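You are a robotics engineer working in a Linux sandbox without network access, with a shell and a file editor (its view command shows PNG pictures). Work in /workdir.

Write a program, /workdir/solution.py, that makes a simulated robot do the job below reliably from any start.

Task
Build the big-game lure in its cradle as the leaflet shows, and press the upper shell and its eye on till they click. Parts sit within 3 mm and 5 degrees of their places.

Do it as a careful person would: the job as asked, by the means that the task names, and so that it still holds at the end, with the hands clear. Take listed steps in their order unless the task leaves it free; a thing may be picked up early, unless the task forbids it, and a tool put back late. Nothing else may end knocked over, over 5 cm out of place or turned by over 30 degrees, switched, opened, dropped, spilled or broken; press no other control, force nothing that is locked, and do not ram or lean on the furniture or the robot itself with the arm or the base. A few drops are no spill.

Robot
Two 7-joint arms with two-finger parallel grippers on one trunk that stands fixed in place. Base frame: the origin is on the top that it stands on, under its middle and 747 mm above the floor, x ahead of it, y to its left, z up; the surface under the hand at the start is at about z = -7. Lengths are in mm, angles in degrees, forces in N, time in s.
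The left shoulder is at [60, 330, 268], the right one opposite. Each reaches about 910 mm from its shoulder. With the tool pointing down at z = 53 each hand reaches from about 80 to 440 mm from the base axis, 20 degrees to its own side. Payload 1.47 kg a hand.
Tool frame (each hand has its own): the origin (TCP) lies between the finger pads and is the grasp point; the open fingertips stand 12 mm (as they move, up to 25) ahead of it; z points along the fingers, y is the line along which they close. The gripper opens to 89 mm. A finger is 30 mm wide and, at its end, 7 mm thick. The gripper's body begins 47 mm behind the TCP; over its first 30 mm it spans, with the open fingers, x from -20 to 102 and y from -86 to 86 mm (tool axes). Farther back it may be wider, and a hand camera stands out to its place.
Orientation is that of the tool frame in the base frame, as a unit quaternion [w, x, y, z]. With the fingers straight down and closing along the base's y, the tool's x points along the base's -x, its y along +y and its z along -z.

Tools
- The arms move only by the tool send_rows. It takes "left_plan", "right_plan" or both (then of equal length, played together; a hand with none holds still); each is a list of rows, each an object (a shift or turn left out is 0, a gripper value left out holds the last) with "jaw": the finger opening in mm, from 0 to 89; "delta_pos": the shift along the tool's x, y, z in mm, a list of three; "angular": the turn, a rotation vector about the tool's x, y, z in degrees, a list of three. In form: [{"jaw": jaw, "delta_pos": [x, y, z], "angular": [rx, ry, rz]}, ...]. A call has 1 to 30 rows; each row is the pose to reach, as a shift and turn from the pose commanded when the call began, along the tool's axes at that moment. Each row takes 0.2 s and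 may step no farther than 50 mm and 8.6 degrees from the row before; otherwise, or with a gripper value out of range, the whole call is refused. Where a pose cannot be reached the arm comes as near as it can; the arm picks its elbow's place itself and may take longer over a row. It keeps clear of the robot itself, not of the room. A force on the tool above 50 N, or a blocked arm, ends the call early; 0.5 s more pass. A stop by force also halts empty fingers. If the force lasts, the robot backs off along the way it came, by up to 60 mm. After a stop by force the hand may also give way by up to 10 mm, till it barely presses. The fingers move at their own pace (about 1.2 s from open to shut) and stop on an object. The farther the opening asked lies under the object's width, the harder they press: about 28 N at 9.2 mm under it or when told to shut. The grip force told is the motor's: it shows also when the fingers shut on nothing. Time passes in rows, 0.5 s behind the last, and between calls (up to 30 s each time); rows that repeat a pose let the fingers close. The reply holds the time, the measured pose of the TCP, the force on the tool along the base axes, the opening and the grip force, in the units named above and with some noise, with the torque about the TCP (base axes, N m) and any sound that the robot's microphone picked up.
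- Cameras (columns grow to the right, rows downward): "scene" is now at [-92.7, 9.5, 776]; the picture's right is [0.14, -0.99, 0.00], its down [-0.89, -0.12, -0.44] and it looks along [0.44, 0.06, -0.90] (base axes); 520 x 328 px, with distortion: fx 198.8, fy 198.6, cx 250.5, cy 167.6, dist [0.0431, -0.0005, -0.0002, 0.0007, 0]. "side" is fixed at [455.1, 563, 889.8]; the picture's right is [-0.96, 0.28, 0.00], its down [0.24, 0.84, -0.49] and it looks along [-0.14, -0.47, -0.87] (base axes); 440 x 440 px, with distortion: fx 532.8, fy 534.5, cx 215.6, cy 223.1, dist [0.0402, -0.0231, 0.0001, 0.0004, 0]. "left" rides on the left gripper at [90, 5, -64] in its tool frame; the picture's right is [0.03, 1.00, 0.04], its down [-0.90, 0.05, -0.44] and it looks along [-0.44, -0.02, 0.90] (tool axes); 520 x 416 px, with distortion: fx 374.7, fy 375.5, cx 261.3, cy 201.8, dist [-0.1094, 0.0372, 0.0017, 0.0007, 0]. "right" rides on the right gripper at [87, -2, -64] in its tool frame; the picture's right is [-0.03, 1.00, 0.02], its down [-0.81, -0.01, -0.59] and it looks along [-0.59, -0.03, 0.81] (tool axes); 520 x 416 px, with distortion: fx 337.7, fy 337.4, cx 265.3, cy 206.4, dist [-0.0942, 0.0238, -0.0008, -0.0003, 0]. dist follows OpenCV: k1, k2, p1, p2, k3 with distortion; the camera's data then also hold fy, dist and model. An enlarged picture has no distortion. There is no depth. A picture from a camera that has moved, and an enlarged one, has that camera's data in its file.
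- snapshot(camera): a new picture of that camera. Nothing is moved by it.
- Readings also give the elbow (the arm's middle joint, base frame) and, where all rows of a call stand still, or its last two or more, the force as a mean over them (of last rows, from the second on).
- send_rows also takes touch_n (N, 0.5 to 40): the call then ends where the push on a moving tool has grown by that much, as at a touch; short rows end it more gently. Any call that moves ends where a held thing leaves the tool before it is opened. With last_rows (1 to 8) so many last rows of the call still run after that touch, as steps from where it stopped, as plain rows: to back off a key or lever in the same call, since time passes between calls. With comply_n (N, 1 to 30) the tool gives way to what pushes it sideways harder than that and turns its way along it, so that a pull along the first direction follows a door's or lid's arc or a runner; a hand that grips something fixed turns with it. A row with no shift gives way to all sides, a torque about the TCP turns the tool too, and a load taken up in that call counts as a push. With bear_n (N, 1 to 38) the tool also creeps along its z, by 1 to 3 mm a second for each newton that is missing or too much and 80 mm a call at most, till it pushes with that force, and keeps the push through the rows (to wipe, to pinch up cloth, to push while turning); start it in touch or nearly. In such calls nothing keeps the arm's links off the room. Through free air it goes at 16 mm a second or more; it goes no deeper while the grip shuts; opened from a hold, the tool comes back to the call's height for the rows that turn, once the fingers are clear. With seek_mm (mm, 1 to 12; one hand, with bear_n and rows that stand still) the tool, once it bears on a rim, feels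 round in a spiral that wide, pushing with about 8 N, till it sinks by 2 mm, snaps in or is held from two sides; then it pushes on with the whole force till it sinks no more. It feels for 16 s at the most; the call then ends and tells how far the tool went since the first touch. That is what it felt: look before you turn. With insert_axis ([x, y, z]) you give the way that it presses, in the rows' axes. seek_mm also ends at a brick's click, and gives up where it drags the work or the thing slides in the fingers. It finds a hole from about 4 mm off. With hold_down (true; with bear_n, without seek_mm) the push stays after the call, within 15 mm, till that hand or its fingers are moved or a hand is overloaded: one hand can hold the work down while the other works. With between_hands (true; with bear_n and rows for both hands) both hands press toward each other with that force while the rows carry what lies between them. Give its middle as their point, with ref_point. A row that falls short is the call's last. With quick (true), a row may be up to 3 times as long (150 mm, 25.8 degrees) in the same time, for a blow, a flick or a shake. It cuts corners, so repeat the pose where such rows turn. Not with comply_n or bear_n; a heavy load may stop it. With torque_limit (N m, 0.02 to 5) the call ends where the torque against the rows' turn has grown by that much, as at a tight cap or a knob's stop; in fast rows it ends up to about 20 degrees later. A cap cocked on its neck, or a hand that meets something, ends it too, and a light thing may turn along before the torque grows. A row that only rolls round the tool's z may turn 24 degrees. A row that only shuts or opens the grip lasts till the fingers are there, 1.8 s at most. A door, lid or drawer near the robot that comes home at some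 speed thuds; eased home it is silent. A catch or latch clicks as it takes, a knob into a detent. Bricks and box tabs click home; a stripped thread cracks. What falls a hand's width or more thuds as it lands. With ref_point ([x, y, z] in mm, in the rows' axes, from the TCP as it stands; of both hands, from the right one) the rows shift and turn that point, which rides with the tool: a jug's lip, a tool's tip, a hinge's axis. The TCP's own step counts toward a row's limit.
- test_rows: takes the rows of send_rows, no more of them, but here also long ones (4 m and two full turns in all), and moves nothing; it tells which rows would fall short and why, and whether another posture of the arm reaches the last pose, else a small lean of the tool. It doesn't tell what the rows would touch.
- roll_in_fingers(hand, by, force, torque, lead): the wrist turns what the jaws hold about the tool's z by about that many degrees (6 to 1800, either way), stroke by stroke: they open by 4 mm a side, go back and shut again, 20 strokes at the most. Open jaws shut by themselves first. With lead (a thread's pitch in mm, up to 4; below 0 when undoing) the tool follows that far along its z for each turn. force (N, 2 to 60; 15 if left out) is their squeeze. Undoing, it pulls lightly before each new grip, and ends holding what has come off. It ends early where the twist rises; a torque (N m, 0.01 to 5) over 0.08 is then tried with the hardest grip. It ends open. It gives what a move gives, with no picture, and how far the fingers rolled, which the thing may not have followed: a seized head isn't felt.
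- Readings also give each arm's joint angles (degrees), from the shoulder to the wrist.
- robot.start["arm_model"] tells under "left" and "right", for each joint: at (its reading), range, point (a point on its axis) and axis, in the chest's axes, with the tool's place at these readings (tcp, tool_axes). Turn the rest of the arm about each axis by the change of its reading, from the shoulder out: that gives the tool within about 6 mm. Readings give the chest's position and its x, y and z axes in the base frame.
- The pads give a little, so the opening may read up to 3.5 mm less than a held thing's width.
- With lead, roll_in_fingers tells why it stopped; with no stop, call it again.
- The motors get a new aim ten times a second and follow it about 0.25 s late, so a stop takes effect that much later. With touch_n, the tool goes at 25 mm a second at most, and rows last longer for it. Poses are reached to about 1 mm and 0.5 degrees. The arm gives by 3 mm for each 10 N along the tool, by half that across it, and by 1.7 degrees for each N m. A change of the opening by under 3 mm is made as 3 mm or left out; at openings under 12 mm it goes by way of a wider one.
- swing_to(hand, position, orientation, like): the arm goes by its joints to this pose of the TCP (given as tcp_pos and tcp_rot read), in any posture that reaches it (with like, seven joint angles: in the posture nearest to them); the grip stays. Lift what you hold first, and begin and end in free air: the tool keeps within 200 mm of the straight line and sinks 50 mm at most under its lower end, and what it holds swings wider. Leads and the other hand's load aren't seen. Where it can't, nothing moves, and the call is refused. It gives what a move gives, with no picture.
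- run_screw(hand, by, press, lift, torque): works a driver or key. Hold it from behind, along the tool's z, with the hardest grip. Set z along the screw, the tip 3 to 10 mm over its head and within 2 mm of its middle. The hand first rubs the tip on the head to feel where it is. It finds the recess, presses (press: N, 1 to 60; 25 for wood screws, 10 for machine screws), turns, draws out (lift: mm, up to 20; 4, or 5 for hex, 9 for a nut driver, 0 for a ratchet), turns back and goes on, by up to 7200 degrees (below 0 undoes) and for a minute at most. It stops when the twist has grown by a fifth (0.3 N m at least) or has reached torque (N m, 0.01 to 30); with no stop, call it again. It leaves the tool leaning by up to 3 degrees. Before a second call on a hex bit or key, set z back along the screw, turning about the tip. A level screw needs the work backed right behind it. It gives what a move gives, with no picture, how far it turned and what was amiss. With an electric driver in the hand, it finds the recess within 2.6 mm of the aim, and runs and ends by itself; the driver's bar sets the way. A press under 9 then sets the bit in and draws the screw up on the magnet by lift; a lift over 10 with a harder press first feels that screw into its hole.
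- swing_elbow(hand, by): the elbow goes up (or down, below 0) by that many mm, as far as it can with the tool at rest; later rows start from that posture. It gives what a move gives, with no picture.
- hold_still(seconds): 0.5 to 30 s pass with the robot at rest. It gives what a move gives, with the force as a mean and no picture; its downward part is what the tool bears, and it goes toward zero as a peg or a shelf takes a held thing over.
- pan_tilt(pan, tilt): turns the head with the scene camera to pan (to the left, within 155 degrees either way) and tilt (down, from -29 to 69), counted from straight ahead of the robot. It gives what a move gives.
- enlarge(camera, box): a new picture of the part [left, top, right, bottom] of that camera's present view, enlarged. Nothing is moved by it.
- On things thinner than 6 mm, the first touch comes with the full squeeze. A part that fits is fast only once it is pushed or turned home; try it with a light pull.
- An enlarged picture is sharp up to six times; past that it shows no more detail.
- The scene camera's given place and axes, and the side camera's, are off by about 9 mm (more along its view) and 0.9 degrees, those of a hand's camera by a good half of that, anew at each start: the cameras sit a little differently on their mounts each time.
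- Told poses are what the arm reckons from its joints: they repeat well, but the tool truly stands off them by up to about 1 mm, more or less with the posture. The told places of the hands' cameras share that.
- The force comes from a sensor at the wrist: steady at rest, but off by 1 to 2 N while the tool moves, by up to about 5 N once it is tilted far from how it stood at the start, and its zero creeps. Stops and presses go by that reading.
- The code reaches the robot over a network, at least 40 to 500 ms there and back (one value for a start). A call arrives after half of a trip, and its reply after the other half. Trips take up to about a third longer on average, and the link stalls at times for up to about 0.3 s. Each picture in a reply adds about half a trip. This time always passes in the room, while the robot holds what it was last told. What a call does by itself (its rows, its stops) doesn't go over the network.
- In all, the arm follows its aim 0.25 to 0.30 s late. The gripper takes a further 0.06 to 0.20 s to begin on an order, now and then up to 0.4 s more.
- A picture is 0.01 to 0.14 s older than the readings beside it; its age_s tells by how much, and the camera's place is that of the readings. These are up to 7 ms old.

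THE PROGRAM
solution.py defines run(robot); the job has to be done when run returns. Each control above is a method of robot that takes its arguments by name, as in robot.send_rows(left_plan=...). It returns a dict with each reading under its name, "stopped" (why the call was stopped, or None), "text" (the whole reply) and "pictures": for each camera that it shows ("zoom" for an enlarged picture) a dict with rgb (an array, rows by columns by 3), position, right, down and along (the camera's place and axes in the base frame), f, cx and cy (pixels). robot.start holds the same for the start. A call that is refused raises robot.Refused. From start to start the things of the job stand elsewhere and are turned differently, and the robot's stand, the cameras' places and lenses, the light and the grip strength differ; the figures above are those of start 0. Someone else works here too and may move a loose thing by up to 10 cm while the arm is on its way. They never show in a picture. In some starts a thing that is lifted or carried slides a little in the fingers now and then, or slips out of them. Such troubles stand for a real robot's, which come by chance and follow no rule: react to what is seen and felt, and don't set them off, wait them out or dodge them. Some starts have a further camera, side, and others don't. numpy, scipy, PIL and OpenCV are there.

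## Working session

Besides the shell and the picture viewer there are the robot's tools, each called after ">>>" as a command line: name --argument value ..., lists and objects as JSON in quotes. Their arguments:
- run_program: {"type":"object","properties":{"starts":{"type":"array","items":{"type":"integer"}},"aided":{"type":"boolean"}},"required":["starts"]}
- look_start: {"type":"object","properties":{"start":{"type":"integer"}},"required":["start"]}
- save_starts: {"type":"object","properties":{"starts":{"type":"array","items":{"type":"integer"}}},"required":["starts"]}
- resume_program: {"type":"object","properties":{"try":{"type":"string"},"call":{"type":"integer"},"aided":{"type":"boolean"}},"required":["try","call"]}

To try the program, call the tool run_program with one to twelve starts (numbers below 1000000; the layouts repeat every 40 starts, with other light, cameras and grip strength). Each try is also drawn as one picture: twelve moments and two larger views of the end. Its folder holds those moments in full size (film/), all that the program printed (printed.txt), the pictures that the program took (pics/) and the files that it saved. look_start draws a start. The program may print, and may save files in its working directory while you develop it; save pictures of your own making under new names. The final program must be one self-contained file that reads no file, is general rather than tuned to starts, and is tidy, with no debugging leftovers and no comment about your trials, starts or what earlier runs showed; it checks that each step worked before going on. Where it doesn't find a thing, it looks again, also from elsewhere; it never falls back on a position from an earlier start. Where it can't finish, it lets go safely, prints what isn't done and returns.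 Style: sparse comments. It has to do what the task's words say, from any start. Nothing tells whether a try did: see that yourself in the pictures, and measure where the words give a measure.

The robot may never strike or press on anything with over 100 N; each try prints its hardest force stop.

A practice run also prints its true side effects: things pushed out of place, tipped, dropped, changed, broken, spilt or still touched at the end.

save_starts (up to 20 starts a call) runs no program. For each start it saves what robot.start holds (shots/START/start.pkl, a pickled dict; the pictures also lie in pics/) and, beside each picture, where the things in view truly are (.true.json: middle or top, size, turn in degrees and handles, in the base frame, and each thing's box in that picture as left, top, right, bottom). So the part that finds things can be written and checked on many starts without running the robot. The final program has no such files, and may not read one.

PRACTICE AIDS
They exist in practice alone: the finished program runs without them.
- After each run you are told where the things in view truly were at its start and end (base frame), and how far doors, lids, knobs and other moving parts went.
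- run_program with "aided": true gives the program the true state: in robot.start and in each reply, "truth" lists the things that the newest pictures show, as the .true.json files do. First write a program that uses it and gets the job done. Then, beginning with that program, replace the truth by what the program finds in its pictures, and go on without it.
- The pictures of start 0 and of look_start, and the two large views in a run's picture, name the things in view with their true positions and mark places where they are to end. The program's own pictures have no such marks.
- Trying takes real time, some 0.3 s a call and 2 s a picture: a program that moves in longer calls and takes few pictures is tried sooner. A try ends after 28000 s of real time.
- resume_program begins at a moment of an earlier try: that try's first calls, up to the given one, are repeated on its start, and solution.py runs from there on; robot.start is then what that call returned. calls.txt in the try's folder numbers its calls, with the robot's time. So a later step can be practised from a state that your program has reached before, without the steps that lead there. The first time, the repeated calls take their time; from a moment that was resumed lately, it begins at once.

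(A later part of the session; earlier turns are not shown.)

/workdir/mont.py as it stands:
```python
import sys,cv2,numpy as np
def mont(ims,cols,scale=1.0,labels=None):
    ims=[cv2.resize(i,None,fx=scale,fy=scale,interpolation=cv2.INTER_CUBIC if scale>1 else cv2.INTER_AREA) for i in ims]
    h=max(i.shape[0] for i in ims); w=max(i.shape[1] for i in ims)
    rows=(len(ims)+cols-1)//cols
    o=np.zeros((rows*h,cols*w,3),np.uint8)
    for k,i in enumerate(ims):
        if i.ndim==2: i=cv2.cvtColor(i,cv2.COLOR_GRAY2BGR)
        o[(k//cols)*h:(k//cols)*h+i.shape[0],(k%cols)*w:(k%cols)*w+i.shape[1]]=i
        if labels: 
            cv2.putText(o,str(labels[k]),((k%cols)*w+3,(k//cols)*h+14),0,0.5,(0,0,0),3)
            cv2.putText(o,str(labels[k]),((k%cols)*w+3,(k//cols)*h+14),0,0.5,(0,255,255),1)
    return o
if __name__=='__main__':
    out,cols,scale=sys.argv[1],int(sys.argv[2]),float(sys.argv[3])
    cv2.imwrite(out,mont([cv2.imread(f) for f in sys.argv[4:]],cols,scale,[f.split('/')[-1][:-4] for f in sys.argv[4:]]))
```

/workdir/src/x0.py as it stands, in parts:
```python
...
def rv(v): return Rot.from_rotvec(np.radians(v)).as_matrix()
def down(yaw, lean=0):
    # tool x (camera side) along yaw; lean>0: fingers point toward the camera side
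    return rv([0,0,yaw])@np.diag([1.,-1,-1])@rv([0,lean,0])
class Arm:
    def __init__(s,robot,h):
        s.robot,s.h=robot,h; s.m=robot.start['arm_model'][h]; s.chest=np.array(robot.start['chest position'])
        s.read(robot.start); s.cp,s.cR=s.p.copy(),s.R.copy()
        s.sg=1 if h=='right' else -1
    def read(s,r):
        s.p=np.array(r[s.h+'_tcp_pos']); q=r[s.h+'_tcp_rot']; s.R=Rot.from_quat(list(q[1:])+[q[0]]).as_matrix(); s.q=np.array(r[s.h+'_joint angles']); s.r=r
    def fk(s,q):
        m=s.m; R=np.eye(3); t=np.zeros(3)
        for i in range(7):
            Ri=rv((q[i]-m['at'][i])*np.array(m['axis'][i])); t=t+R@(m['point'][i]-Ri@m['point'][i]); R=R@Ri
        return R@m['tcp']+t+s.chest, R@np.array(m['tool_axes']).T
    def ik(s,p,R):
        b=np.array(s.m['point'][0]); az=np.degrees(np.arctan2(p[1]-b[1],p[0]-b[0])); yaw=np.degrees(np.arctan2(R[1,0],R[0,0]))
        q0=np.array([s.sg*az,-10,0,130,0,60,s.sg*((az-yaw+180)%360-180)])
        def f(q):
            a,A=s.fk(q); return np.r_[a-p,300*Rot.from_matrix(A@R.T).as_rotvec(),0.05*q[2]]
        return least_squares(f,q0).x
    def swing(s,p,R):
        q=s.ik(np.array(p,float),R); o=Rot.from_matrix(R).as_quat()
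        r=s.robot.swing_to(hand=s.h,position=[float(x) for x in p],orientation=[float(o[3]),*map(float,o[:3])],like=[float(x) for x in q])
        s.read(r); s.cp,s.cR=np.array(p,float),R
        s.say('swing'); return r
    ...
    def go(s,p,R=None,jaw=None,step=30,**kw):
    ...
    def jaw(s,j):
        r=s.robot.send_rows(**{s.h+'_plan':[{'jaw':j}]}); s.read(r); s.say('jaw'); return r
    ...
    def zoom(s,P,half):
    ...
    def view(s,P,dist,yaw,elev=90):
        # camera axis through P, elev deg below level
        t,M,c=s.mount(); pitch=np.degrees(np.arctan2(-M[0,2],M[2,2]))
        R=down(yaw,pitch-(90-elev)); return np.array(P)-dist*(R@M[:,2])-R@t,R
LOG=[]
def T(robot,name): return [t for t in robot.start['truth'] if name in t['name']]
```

```bash
cd /workdir; P=runs/005_start0/pics; ls $P | grep png | tr '\n' ' '; head -14 runs/005_start0/printed.txt | cut -c1-220; F=($P/*zoom.png); python3 mont.py v/a.png 3 1 ${F[1]} ${F[2]} ${F[3]} ${F[13]} ${F[14]} ${F[15]} ${F[0]} ${F[4]} ${F[7]};  python3 mont.py v/b.png 3 1 ${F[@]:16} ${F[8]} ${F[11]}
```

```text
000_left.png 000_right.png 000_scene.png 000_side.png 002_zoom.png 003_zoom.png 004_zoom.png 005_zoom.png 008_zoom.png 009_zoom.png 010_zoom.png 011_zoom.png 013_zoom.png 015_zoom.png 016_zoom.png 017_zoom.png 020_zoom.png 021_zoom.png 022_zoom.png 023_zoom.png 026_zoom.png 028_zoom.png 031_zoom.png 034_zoom.png 037_zoom.png 039_zoom.png 042_zoom.png 044_zoom.png 047_zoom.png swing left [344.44 362.19 195.92] err [-0.44  0.61 -0.12] [ 0.01 -0.03 -0.01] [ -11.7  -12.3   -1.1  134.3    7.4   83.3 -165.2] [0.1, 0.1, 0.0] 88.8 0.0 None []
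swing left [445.44 309.19 193.92] err [-1.44  1.41 -0.72] [ 0.01 -0.03 -0.01] [  -7.     4.9    3.1  116.1   11.1   83.1 -157.5] [-0.2, 0.3, 0.0] 88.8 0.1 None []
swing left [315.44  59.19 190.92] err [ 0.86  0.51 -0.32] [-0.15 -0.07 -0.2 ] [  32.2   -7.4    0.8  132.3   25.1   69.6 -129. ] [0.0, 0.1, 0.0] 88.8 0.1 None []
swing left [374.09 306.91 164.71] err [ 0.51  0.49 -0.01] [-0.11  0.07  0.07] [  9.4 -10.2  -2.4 137.1  -4.5  71.5 -10.7] [0.1, 0.2, -0.1] 88.8 0.0 None []
16.669026613235474
swing right [ 398.12 -300.71  127.62] err [ 0.08  0.41 -0.22] [-0.12  0.13  0.04] [  -2.7    7.9    4.1  124.4    5.3   78.2 -170.9] [0.8, -0.1, -0.5] 88.8 0.1 None []
swing right [ 314.91 -286.04  112.36] err [-0.11  0.24 -0.46] [-0.03  0.08  0.06] [  13.8  -46.5   -1.6  178.6  -11.3   35.4 -149. ] [0.4, -0.1, 0.1] 88.8 0.0 None []
swing right [ 273.12 -314.71  122.62] err [ 0.08  0.31 -0.02] [ 0.08 -0.14 -0.02] [   0.4  -14.5   -1.3  150.3    4.7   74.6 -173.2] [0.8, -0.3, -0.6] 88.8 0.0 None []
refused it found no way there; nothing moved
swing right [ 331.12 -243.71  122.62] err [-0.72 -0.89  0.18] [-0.03 -0.13  0.01] [   5.9   -2.8    3.8  138.3   10.5   73.8 -165.9] [0.7, -0.4, -0.6] 88.8 0.0 None []
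swing right [ 247.91 -229.04  107.36] err [-0.51 -0.86  0.24] [-0.17  0.09  0.27] [ 65.1 -71.3 -38.4 180.9 -53.4  67.9 -99.4] [0.1, -0.3, 0.3] 88.8 0.1 None []
swing right [ 291.12 -237.71  123.62] err [-0.12 -0.39 -0.12] [ 0.2  -0.01 -0.06] [  12.2   -9.7   -0.4  145.7   11.5   73.3 -164.4] [0.9, -0.2, -0.4] 88.8 0.0 None []
swing right [ 207.91 -223.04  108.36] err [ 0.19 -0.46  0.14] [-0.01  0.31  0.05] [ 100.4 -109.3  -54.7  180.7  -68.7  113.4  -74.2] [0.0, -0.3, 0.4] 88.8 0.1 None []
swing right [ 342.12 -121.71  110.62] err [-0.02  0.31  0.18] [-0.17 -0.12 -0.07] [  30.7    7.1   -5.1  129.3   18.9   70.6 -154.9] [0.6, -0.5, -0.3] 88.8 0.1 None []
```

View /workdir/v/a.png

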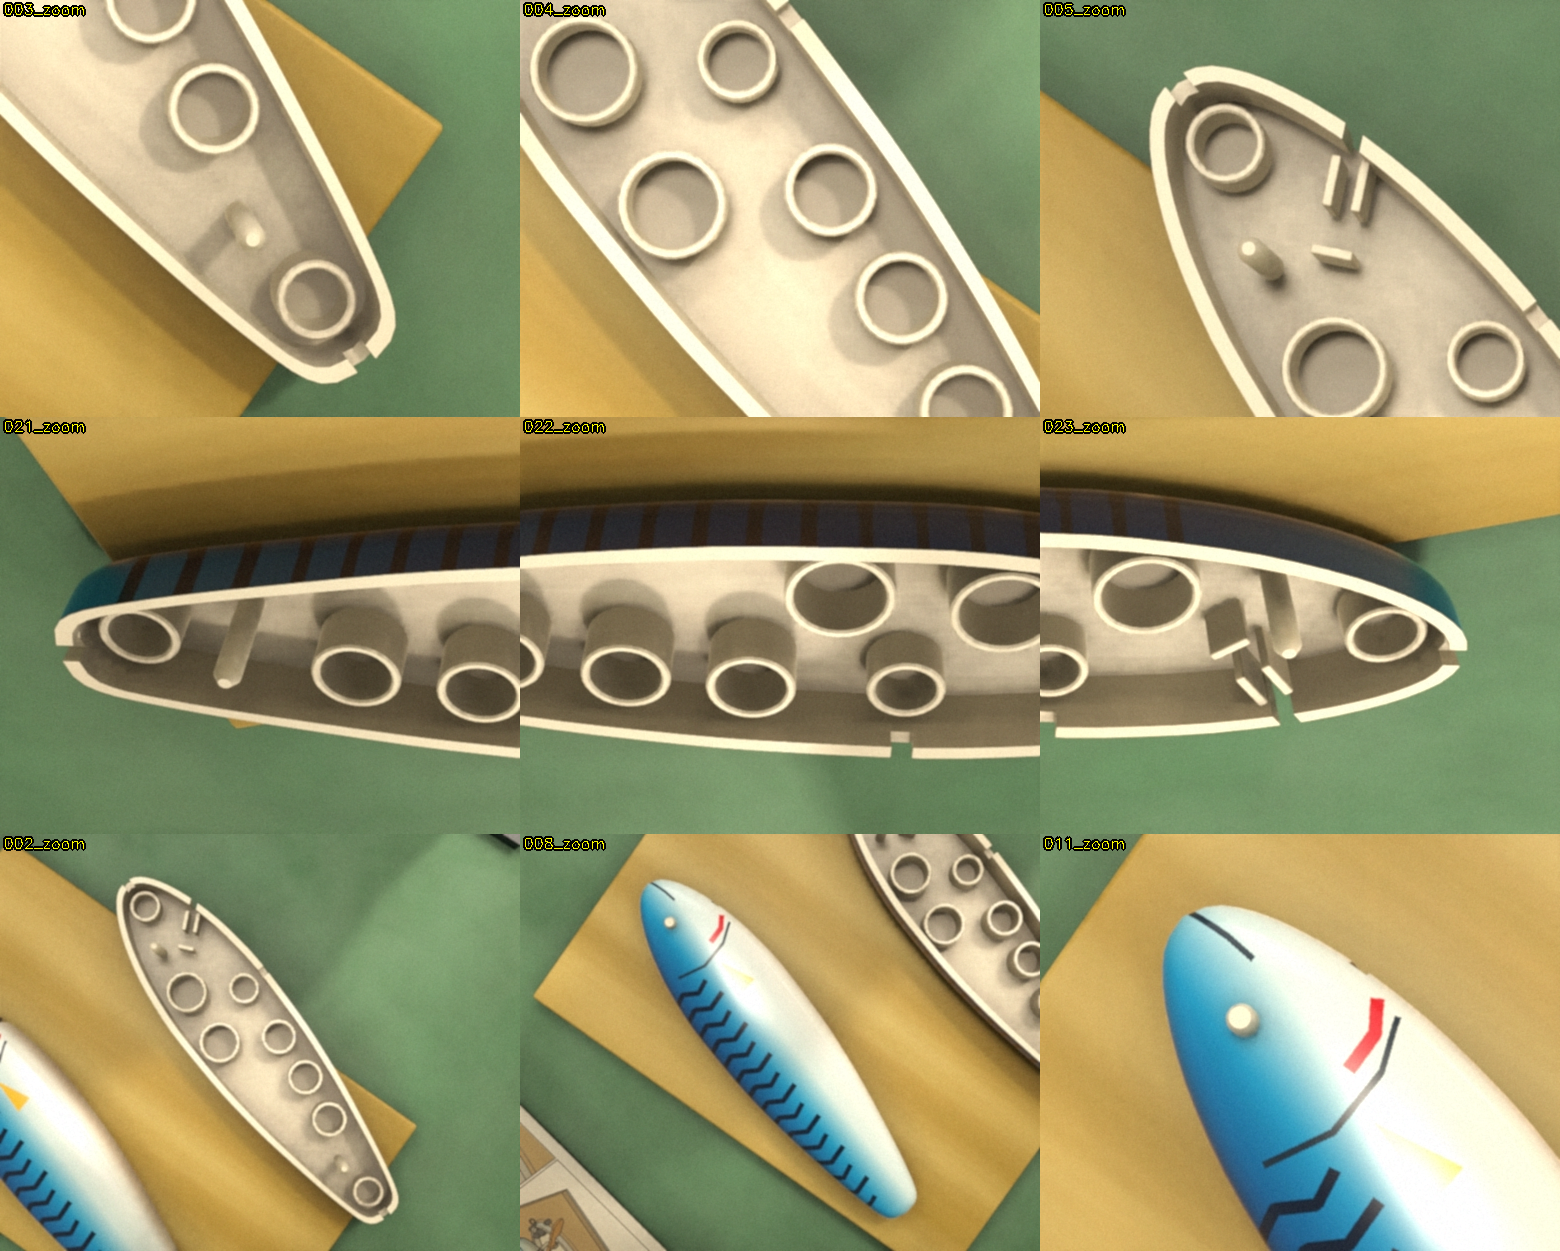

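View /workdir/v/b.png

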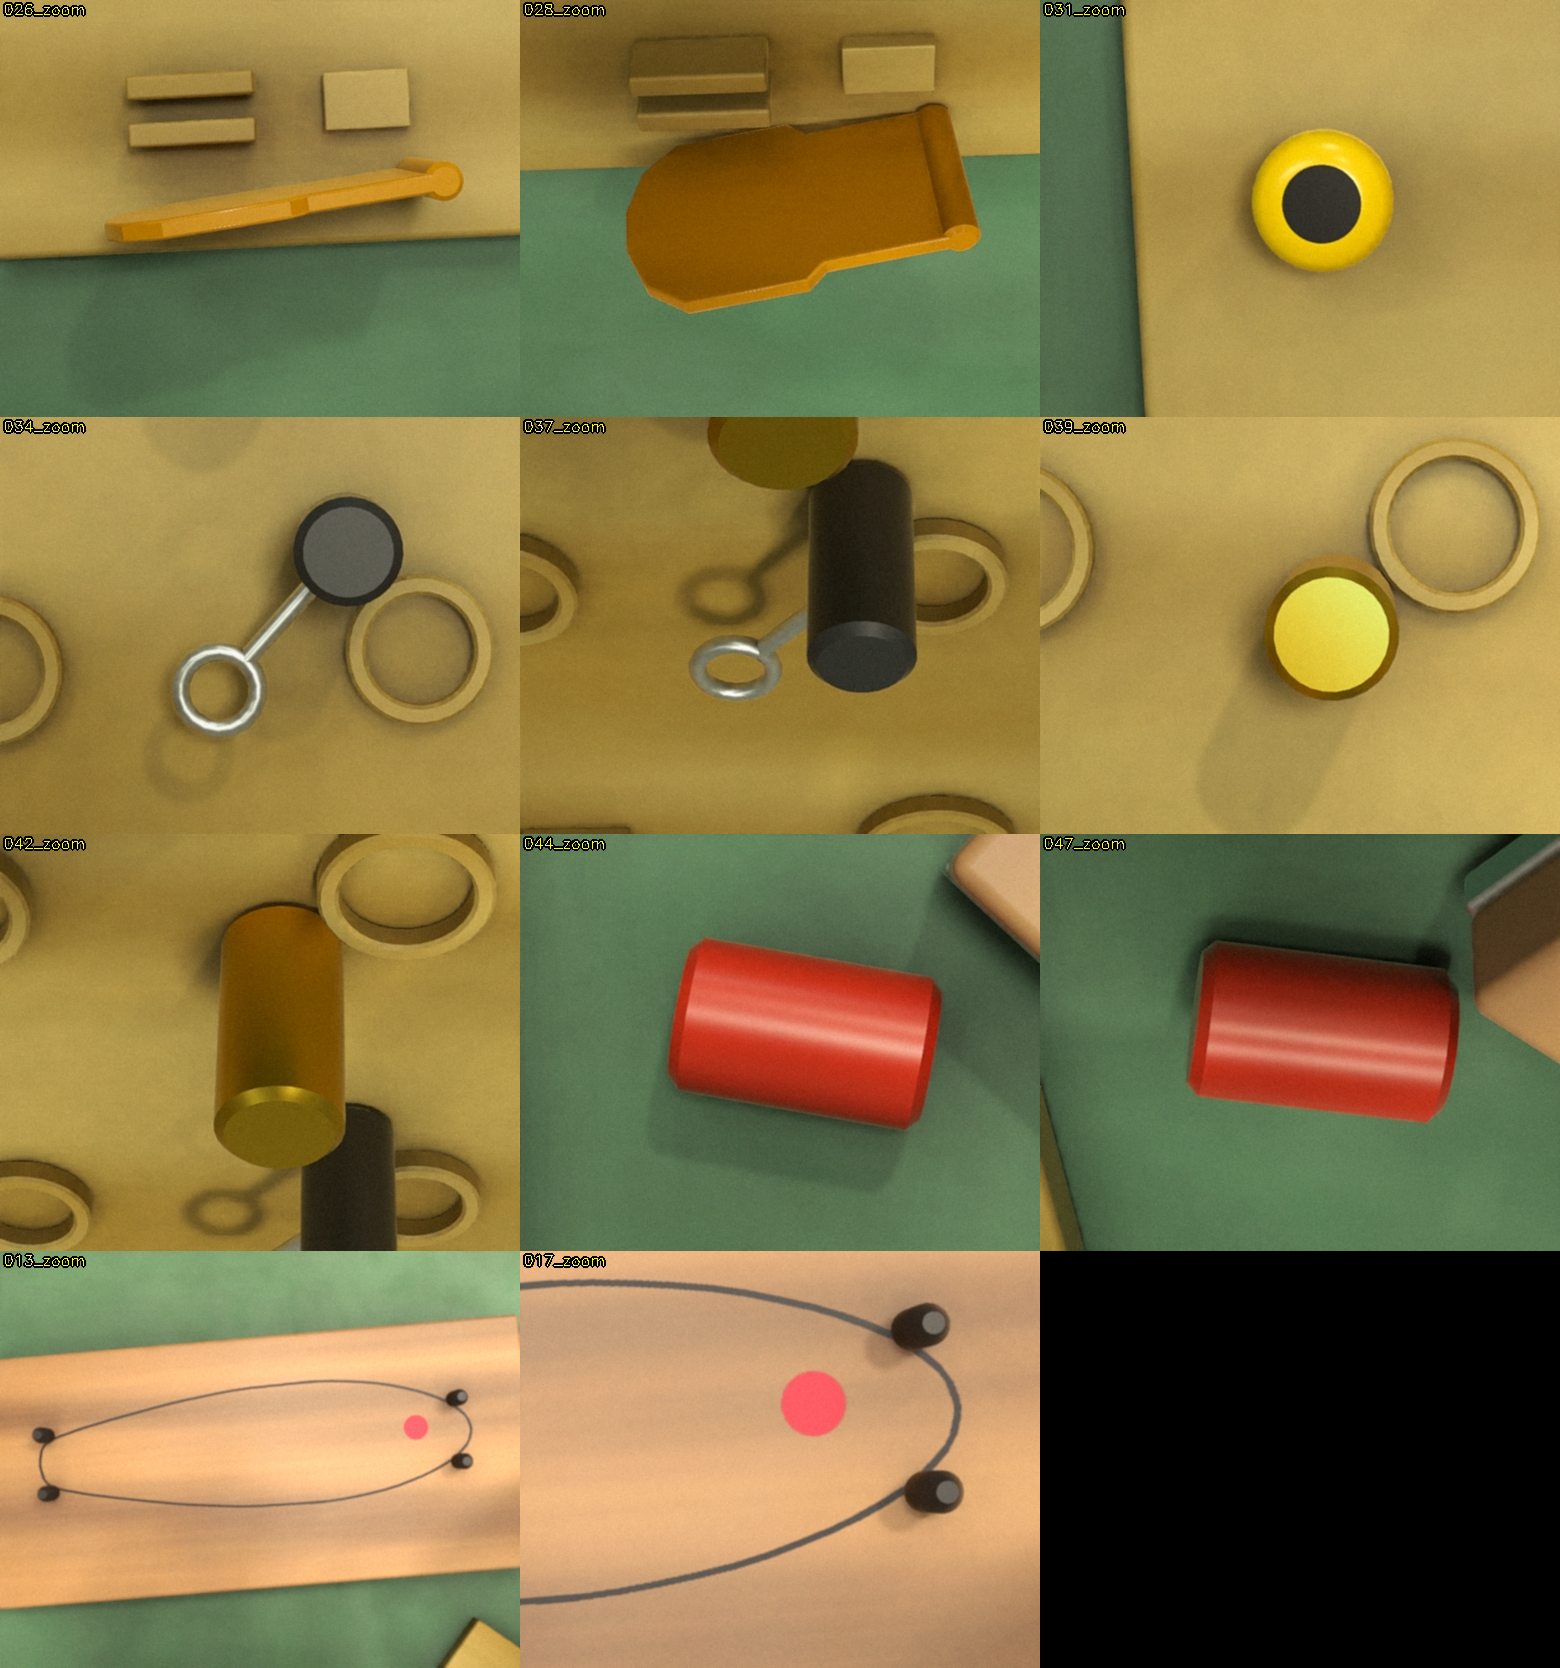

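```bash
cd /workdir; cat > src/e2.py <<'E'
def run(robot):
    L,R=Arm(robot,'left'),Arm(robot,'right')
    lo=T(robot,'lower')[0]; up=T(robot,'upper')[0]; cr=T(robot,'cradle')[0]; lf=T(robot,'leaflet')[0]
    z0=cr['foot_top_z'][0]
    def ax(t): return rv([0,0,t['yaw']])[:,0]
    back=rv([0,0,lf['yaw']+90])[:,0]; e0=np.array(lf['centre'])-96*back; e0[2]=z0
    n=-back*np.cos(np.radians(25))+np.array([0,0,np.sin(np.radians(25))])
    pts=np.array([[x,y,z] for x in(-40,115) for y in(-86,86) for z in(-47,-110)]+[[x,y,15] for x in(-15,15) for y in(-55,55)]+[[x,y,-280] for x in(-60,60) for y in(-60,60)])
    def ok(p,Rm):
        W=pts@Rm.T+p
        d=np.maximum((W-e0)@n,W[:,2]-z0-265)
        d=np.maximum(d,abs((W-e0)@ax(lf))-230)
        return d.min()>15 and W[:,2].min()>z0+60
    def shoot(A,c,dist,yaw,el,boxes):
        p,Rm=A.view(c,dist,yaw,el)
        if not ok(p,Rm): print('skip',yaw,el); return
        q=A.ik(p,Rm)
        if q[3]>178 or np.linalg.norm(A.fk(q)[0]-p)>3: print('skip ik',yaw,el); return
        try:
            A.go(A.cp+[0,0,max(0,190-A.cp[2])])
            A.swing(p+[0,0,max(0,190-p[2])],Rm); A.go(p); A.read(robot.hold_still(seconds=0.5))
        except robot.Refused as e: print('refused',e); return
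        for P,h in boxes: A.zoom(P,h); TAG.append((A.h,tag,yaw,el))
    TAG=[]
    views=[(0,90),(90,85),(-90,85),(170,85),(0,50),(100,50),(-100,50),(175,50)]
    L.swing([330,100,220],down(0))
    tag='cradle'; c=np.array(cr['centre'])
    for y,e in views: shoot(L,c,250,y,e,[(c,135)])
    for tag,t in(('lower',lo),('upper',up)):
        c=np.array(t['centre'])
        for y,e in [(t['yaw']+90,88),(t['yaw']-90,88),(t['yaw']+90,50),(t['yaw']-90,55),(t['yaw'],50),(t['yaw']+180,50),(t['yaw']+90,25)]:
            shoot(L,c,250 if e>30 else 330,y,e,[(c+k*ax(t),50) for k in(-70,0,70)])
    L.go(L.cp+[0,0,60]); L.swing([300,400,250],down(0))
    R.swing([330,-200,220],down(0))
    tag='cradle'; c=np.array(cr['centre'])
    for y,e in views: shoot(R,c,250,y,e,[(c,135)])
    S=[(T(robot,'lip')[0],40),(T(robot,'eye')[0],22),(T(robot,'hanger')[1],28),(T(robot,'hanger')[0],28),(T(robot,'weight')[1],25),(T(robot,'rattle')[0],25)]
    tag='small'; c=np.array([320,-255,10])
    for y,e in views+[(0,25),(-60,28)]: shoot(R,c,260 if e>30 else 340,y,e,[(t['centre'],h) for t,h in S])
    R.go(R.cp+[0,0,60]); R.swing([300,-130,250],down(0)); R.jaw(13)
    L.swing(*L.view([300,-130,280],330,90,5))
    tag='grip'
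    for y in(0,90):
        R.go(R.cp,down(y))
        for P,h in (([300,-130,320],170),([300,-130,250],55)): L.zoom(P,h); TAG.append(('left',tag,y,0))
    L.swing([300,400,250],down(0))
    R.swing([300,-330,120],down(0))
    def test(p,Rm):
        rows=[]
        for P in(np.array(p)+[0,0,80],np.array(p)):
            rows.append({'delta_pos':(R.cR.T@(P-R.cp)).tolist(),'angular':np.degrees(Rot.from_matrix(R.cR.T@Rm).as_rotvec()).tolist()})
        t=time.time(); r=robot.test_rows(right_plan=rows); return r
    for d in(105,130,160,190,220):
        for y,l in((0,0),(0,-15),(0,-30),(90,0),(170,0),(170,30)):
            r=test([60+d,-330,40],down(y,l)); print('TEST',d,y,l,{k:v for k,v in r.items() if k not in('truth','pictures')})
    pickle.dump((LOG,TAG),open('log.pkl','wb'))
    print('.'*1500)
E
cat src/x0.py src/e2.py > solution.py
```

```text
(no output)
```

>>> run_program --starts '[0]' --aided true

```text
start 0: the program ran to its end; ended at 378 s after 286 calls; force stops 0; side effects: none; picture: runs/006_start0/film.png
truly, at the start (base frame, mm): lure cradle middle [272.0, 32.0, 9.0], turned 127.0 degrees; lower lure shell middle [301.0, 335.0, 14.0], turned -110.0 degrees; brass weight middle [215.0, -185.0, 6.0], turned -118.0 degrees; brass weight middle [266.0, -243.0, 14.0], turned 98.0 degrees; brass weight middle [205.0, -342.0, 6.0], turned 151.0 degrees; lure rattle middle [340.0, -188.0, 14.0], turned 70.0 degrees; lure rattle middle [317.0, -127.0, 1.0], turned -20.0 degrees; hook hanger middle [394.0, -166.0, 13.0], turned 52.0 degrees; hook hanger middle [306.0, -249.0, 13.0], turned -52.0 degrees; hook hanger middle [212.0, -146.0, 4.0], turned -166.0 degrees; diving lip middle [373.0, -306.0, 18.0], turned -91.0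 degrees; upper lure shell middle [402.0, 282.0, 12.0], turned -109.0 degrees; lure eye middle [248.0, -320.0, 13.0], turned -97.0 degrees; lure leaflet middle [580.0, 99.0, 125.0], turned -102.0 degrees; lure fittings board middle [310.0, -254.0, 2.0], turned -97.0 degrees; orange t-shirt middle [345.0, -545.0, 25.0], its own corners (two of the hem, then the upper outer ends) [[344.0, -624.0, -6.0], [340.0, -552.0, -6.0], [447.0, -504.0, -6.0], [264.0, -594.0, -6.0]], the middle of its top edge [374.0, -464.0, -2.0], 21% lying open
truly, at the end (base frame, mm): lure cradle middle [272.0, 32.0, 9.0], turned 127.0 degrees; lower lure shell middle [301.0, 335.0, 14.0], turned -110.0 degrees; brass weight middle [215.0, -185.0, 6.0], turned -118.0 degrees; brass weight middle [266.0, -243.0, 14.0], turned 98.0 degrees; brass weight middle [205.0, -342.0, 6.0], turned 151.0 degrees; lure rattle middle [340.0, -188.0, 14.0], turned 70.0 degrees; lure rattle middle [317.0, -127.0, 1.0], turned -20.0 degrees; hook hanger middle [394.0, -166.0, 13.0], turned 52.0 degrees; hook hanger middle [306.0, -249.0, 13.0], turned -52.0 degrees; hook hanger middle [212.0, -146.0, 4.0], turned -166.0 degrees; diving lip middle [373.0, -306.0, 18.0], turned -91.0 degrees; upper lure shell middle [402.0, 282.0, 12.0], turned -109.0 degrees; lure eye middle [248.0, -320.0, 13.0], turned -97.0 degrees; lure fittings board middle [310.0, -254.0, 2.0], turned -97.0 degrees; orange t-shirt middle [345.0, -545.0, 25.0], its own corners (two of the hem, then the upper outer ends) [[344.0, -624.0, -6.0], [340.0, -552.0, -6.0], [447.0, -504.0, -6.0], [264.0, -594.0, -6.0]], the middle of its top edge [374.0, -464.0, -2.0], 21% lying open; lure body board middle [369.0, 294.0, -3.0], turned -93.0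 degrees
ery row is in reach', 'every row is in reach': ''}
TEST 190 0 -30 {'stopped': None, 'text': 'every row is in reach', 'every row is in reach': ''}
TEST 190 90 0 {'stopped': None, 'text': 'every row is in reach', 'every row is in reach': ''}
TEST 190 170 0 {'stopped': None, 'text': 'every row is in reach', 'every row is in reach': ''}
TEST 190 170 30 {'stopped': None, 'text': 'every row is in reach', 'every row is in reach': ''}
TEST 220 0 0 {'stopped': None, 'text': 'every row is in reach', 'every row is in reach': ''}
TEST 220 0 -15 {'stopped': None, 'text': 'every row is in reach', 'every row is in reach': ''}
TEST 220 0 -30 {'stopped': None, 'text': 'every row is in reach', 'every row is in reach': ''}
TEST 220 90 0 {'stopped': None, 'text': 'every row is in reach', 'every row is in reach': ''}
TEST 220 170 0 {'stopped': None, 'text': 'every row is in reach', 'every row is in reach': ''}
TEST 220 170 30 {'stopped': None, 'text': 'every row is in reach', 'every row is in reach': ''}
................................................................................................................................................................................................................................................................................................................................................................................................................................................................................................................................................................................................................................................................................................................................................................................................................................................................................................................................................................................................................................................................................................................................................................................................................................................................................................................................................................................................................................................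............................................................................................................
```

```bash
cd /workdir; grep TEST runs/006_start0/printed.txt | head -19 | sed -E "s/\{'stopped': None, 'text': //" | sed -E "s/(['\"]), ['\"].*//" | cut -c1-420; grep -E "skip|refus" runs/006_start0/printed.txt | tr '\n' ';'; grep ^go runs/006_start0/printed.txt | sed -E 's/.*err \[([^]]*)\].*/\1/' | python3 -c "
import sys,numpy as np
a=np.loadtxt(sys.stdin);print(a.std(0),abs(a).max(0))"; python3 - <<'E'
import pickle,cv2
from mont import mont
LOG,TAG=pickle.load(open('runs/006_start0/log.pkl','rb'))
sel=[i for i,t in enumerate(TAG) if t[1]=='grip' or (t[3]==25 and t[1] in('lower','upper'))]
sm=[i for i,t in enumerate(TAG) if t[3]==25 and t[1]=='small'][:3]
sel=sel+sm
cv2.imwrite('v/a.png',mont([LOG[i][3]['rgb'][:,:,::-1] for i in sel],3,0.9,sel))
E
```

```text
TEST 105 0 0 'right hand would fall short: row 1, 2 (row 1: joint 4 at its end (1 is at the shoulder); short by 20.0 mm and 0.0 degrees; no clear posture reaches the last pose from here; it does with the tool turned by [-21.0, 21.0, 0.0] degrees about the base axes)
TEST 105 0 -15 "right hand would fall short: row 2 (row 2: the arm would meet the robot's body; short by 33.0 mm and 0.0 degrees; no clear posture reaches the last pose from here; it does with the tool turned by [14.0, 0.0, -4.0] degrees about the base axes)
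TEST 105 0 -30 "right hand would fall short: row 2 (row 2: the arm would meet the robot's body; short by 68.0 mm and 0.0 degrees; no clear posture reaches the last pose from here; it does with the tool turned by [9.0, -11.0, -5.0] degrees about the base axes)
TEST 105 90 0 "right hand would fall short: row 1, 2 (row 1: the arm would meet the robot's body; short by 25.0 mm and 16.0 degrees; no clear posture reaches the last pose from here)
TEST 105 170 0 "right hand would fall short: row 1, 2 (row 1: the arm would meet the robot's body; short by 24.0 mm and 30.0 degrees; no clear posture reaches the last pose from here)
TEST 105 170 30 "right hand would fall short: row 1, 2 (row 1: the arm would meet the robot's body; short by 7.0 mm and 9.0 degrees; no clear posture reaches the last pose from here)
TEST 130 0 0 'right hand would fall short: row 2 (row 2: joint 2, 4 at its end (1 is at the shoulder); short by 71.0 mm and 0.0 degrees; another posture of the arm reaches the last pose)
TEST 130 0 -15 'every row is in reach
TEST 130 0 -30 'every row is in reach
TEST 130 90 0 "right hand would fall short: row 2 (row 2: the arm would meet the robot's body; short by 77.0 mm and 2.0 degrees; no clear posture reaches the last pose from here; it does with the tool turned by [0.0, 15.0, 0.0] degrees about the base axes)
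TEST 130 170 0 "right hand would fall short: row 1, 2 (row 1: the arm would meet the robot's body; short by 15.0 mm and 23.0 degrees; no clear posture reaches the last pose from here; it does with the tool turned by [-17.0, 25.0, 0.0] degrees about the base axes)
TEST 130 170 30 'every row is in reach
TEST 160 0 0 'right hand would fall short: row 2 (row 2: joint 2, 4 at its end (1 is at the shoulder); short by 27.0 mm and 0.0 degrees; another posture of the arm reaches the last pose)
TEST 160 0 -15 'every row is in reach
TEST 160 0 -30 'every row is in reach
TEST 160 90 0 'right hand would fall short: row 2 (row 2: joint 2, 4 at its end (1 is at the shoulder); short by 27.0 mm and 0.0 degrees; another posture of the arm reaches the last pose)
TEST 160 170 0 "right hand would fall short: row 1, 2 (row 1: the arm would meet the robot's body; short by 6.0 mm and 13.0 degrees; no clear posture reaches the last pose from here; it does with the tool turned by [-9.0, 12.0, 0.0] degrees about the base axes)
TEST 160 170 30 'every row is in reach
TEST 190 0 0 'every row is in reach
skip ik -20.0 88;skip -20.0 25;skip -19.0 50;skip -19.0 25;skip ik 0 90;[0.32058443 0.25742956 0.3185056 ] [0.98 0.69 0.7 ]
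```

View /workdir/v/a.png

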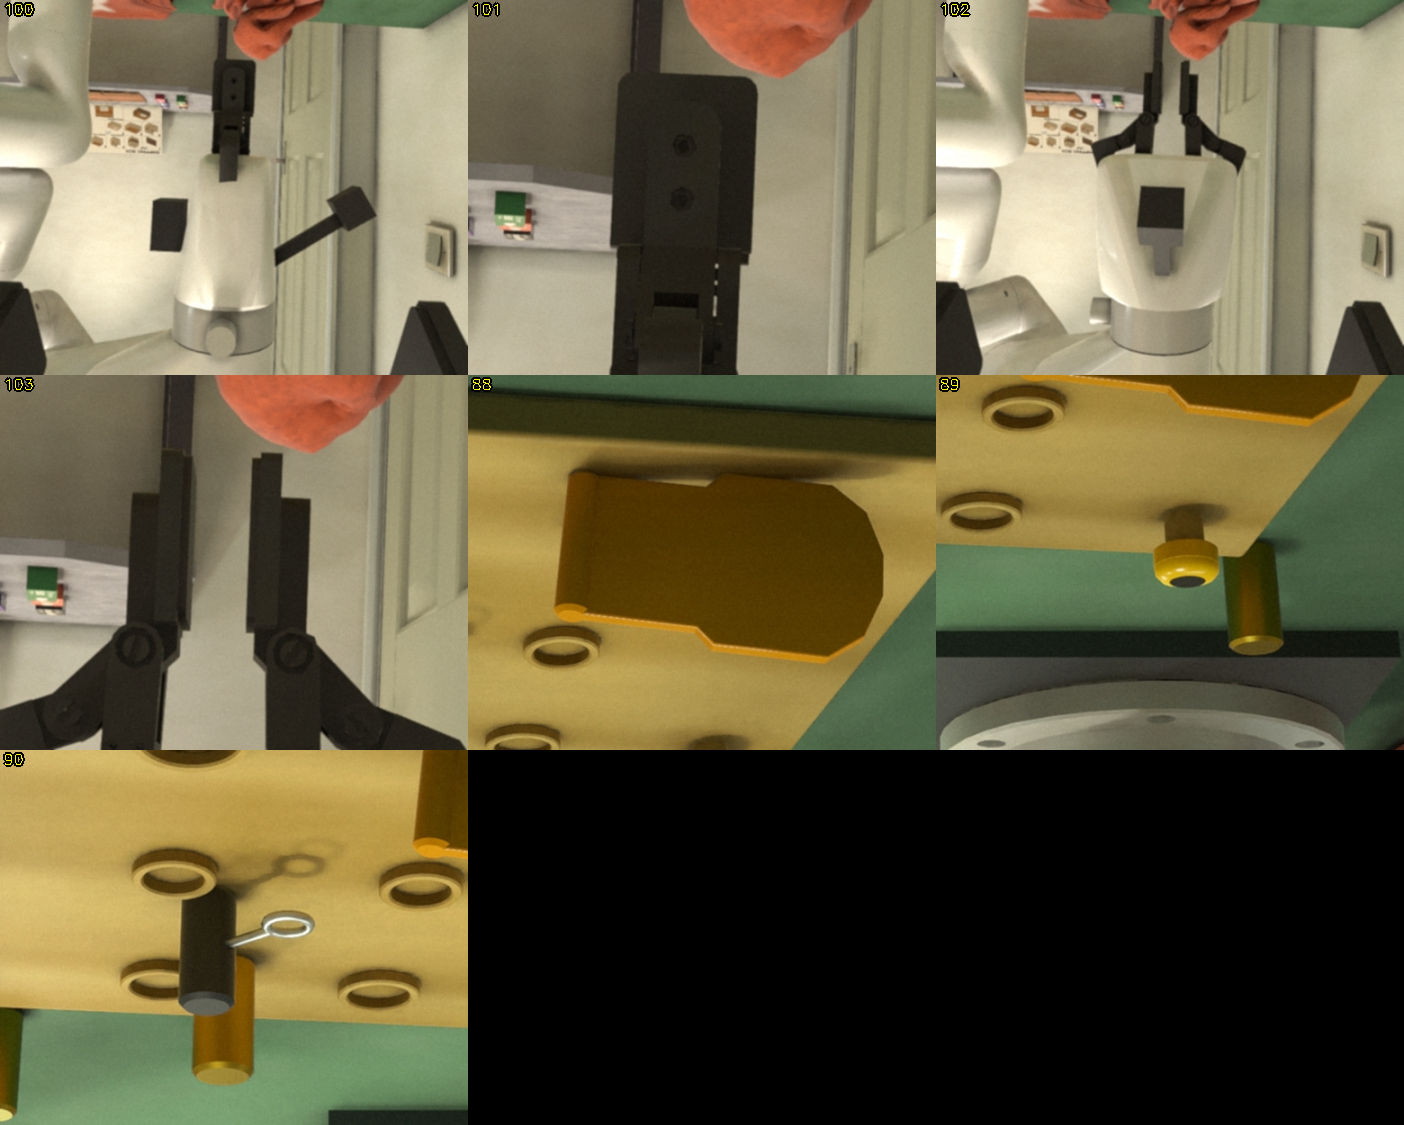

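```bash
cd /workdir; mkdir -p off; cat > off/g0.py <<'E'
import pickle,cv2,numpy as np,sys
sys.path.insert(0,'/workdir')
from mont import mont
from scipy.spatial.transform import Rotation as Rot
from scipy.optimize import least_squares
from scipy import ndimage as ndi
np.set_printoptions(suppress=True,precision=2,linewidth=200)
def rv(v): return Rot.from_rotvec(np.radians(v)).as_matrix()
LOG,TAG=pickle.load(open('/workdir/runs/006_start0/log.pkl','rb'))
class V:
    def __init__(s,i):
        s.i=i; s.h,_,_,p,_=LOG[i]; s.tag=TAG[i]; s.rgb=p['rgb']; s.R0=Rot.from_matrix(np.c_[p['right'],p['down'],p['along']]).as_matrix(); s.c0=p['position']; s.f=p['f']; s.pp=np.array([p['cx'],p['cy']]); s.fix(np.zeros(6))
        s.im=cv2.GaussianBlur(s.rgb.astype(np.float32),(0,0),0.8)
    def fix(s,e): s.R=s.R0@rv(e[3:]); s.c=s.c0+s.R0@e[:3]
    def pr(s,P):
        d=(P-s.c)@s.R; return d[...,:2]/d[...,2:]*s.f+s.pp
    def ortho(s,o,ex,ey,xr,yr,k):
        x,y=np.meshgrid(np.arange(xr[0],xr[1],1/k),np.arange(yr[1],yr[0],-1/k))
        uv=s.pr(o+x[...,None]*ex+y[...,None]*ey).astype(np.float32)
        return cv2.remap(s.rgb,uv[...,0],uv[...,1],cv2.INTER_CUBIC)
VS=[V(i) for i in range(len(LOG))]
def grid(im,xr,yr,k,st=10):
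    im=im.copy(); o=im.copy()
    for x in range(int(np.ceil(xr[0]/st))*st,int(xr[1]),st):
        u=int(round((x-xr[0])*k)); cv2.line(o,(u,0),(u,im.shape[0]),(0,255,255),1)
    for y in range(int(np.ceil(yr[0]/st))*st,int(yr[1]),st):
        v=int(round((yr[1]-y)*k)); cv2.line(o,(0,v),(im.shape[1],v),(0,255,255),1)
    im=cv2.addWeighted(im,0.7,o,0.3,0)
    for x in range(int(np.ceil(xr[0]/st))*st,int(xr[1]),st): cv2.putText(im,str(x),(int((x-xr[0])*k)+2,12),0,0.4,(255,0,0),1)
    for y in range(int(np.ceil(yr[0]/st))*st,int(yr[1]),st): cv2.putText(im,str(y),(2,int((yr[1]-y)*k)-2),0,0.4,(255,0,0),1)
    return im
E
cat > off/g1.py <<'E'
from g0 import *
cv=[v for v in VS if v.tag[1]=='cradle']
def dot(v):
    im=v.rgb.astype(float); m=(im[...,0]>1.9*im[...,1])&(im[...,2]>0.8*im[...,1])&(im[...,0]>90)
    n,l,st,ce=cv2.connectedComponentsWithStats(m.astype(np.uint8))
    g=v.pr(np.array([272,32,10])+rv([0,0,127])@[78,5,0])
    k=min([k for k in range(1,n) if st[k,4]>30],key=lambda k:np.linalg.norm(ce[k]-g)); return ce[k]
D=[dot(v) for v in cv]
def f(x):
    r=[]
    for v,d in zip(cv,D):
        v.fix(x[3:9] if v.h=='left' else x[9:15]); r+=list(v.pr(x[:3])-d)
    return np.r_[r,x[3:]/np.tile([4,4,4,.4,.4,.4],2)]
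o=least_squares(f,np.r_[220,90,10,np.zeros(12)]); print(o.x); print(o.fun[:-12].reshape(-1,2).T)
E={'left':o.x[3:9],'right':o.x[9:15]}
pickle.dump(E,open('E0.pkl','wb'))
for v in VS: v.fix(E[v.h])
s=0.981; k=6.5; xr=(-115,115); yr=(-34,34); ims=[]
for tag,c,yaw in(('cradle',[272,32,o.x[2]],127),('lower',[301,335,17],-110),('upper',[402,282,15],-109)):
    R=rv([0,0,yaw]); vs=[v for v in VS if v.tag[1]==tag][:(1 if tag=='cradle' else 3)]; print(vs[0].tag)
    im=np.max([v.ortho(np.array(c),s*R[:,0],s*R[:,1],xr,yr,k) for v in vs],0); ims.append(grid(im,xr,yr,k)[:,:,::-1])
cv2.imwrite('../v/a.png',mont(ims,1))
E
cd off; python3 g1.py
```

```text
[214.75  88.89  13.13   1.25  -2.55  -1.44  -0.08   0.17   0.5   -2.39   0.85   1.59  -0.    -0.12  -0.42]
[[-0.01  0.38  0.17  0.19  0.29 -0.08 -0.39 -0.43  0.21  0.02 -0.31 -0.41  0.16  0.06 -0.06  0.23]
 [-0.35 -0.52  0.34 -0.03  0.32 -0.22  0.51  0.02  0.59  0.49 -0.05 -0.51 -0.3  -0.15 -0.06  0.  ]]
('left', 'cradle', 0, 90)
('left', 'lower', -200.0, 88)
('left', 'upper', -19.0, 88)
```

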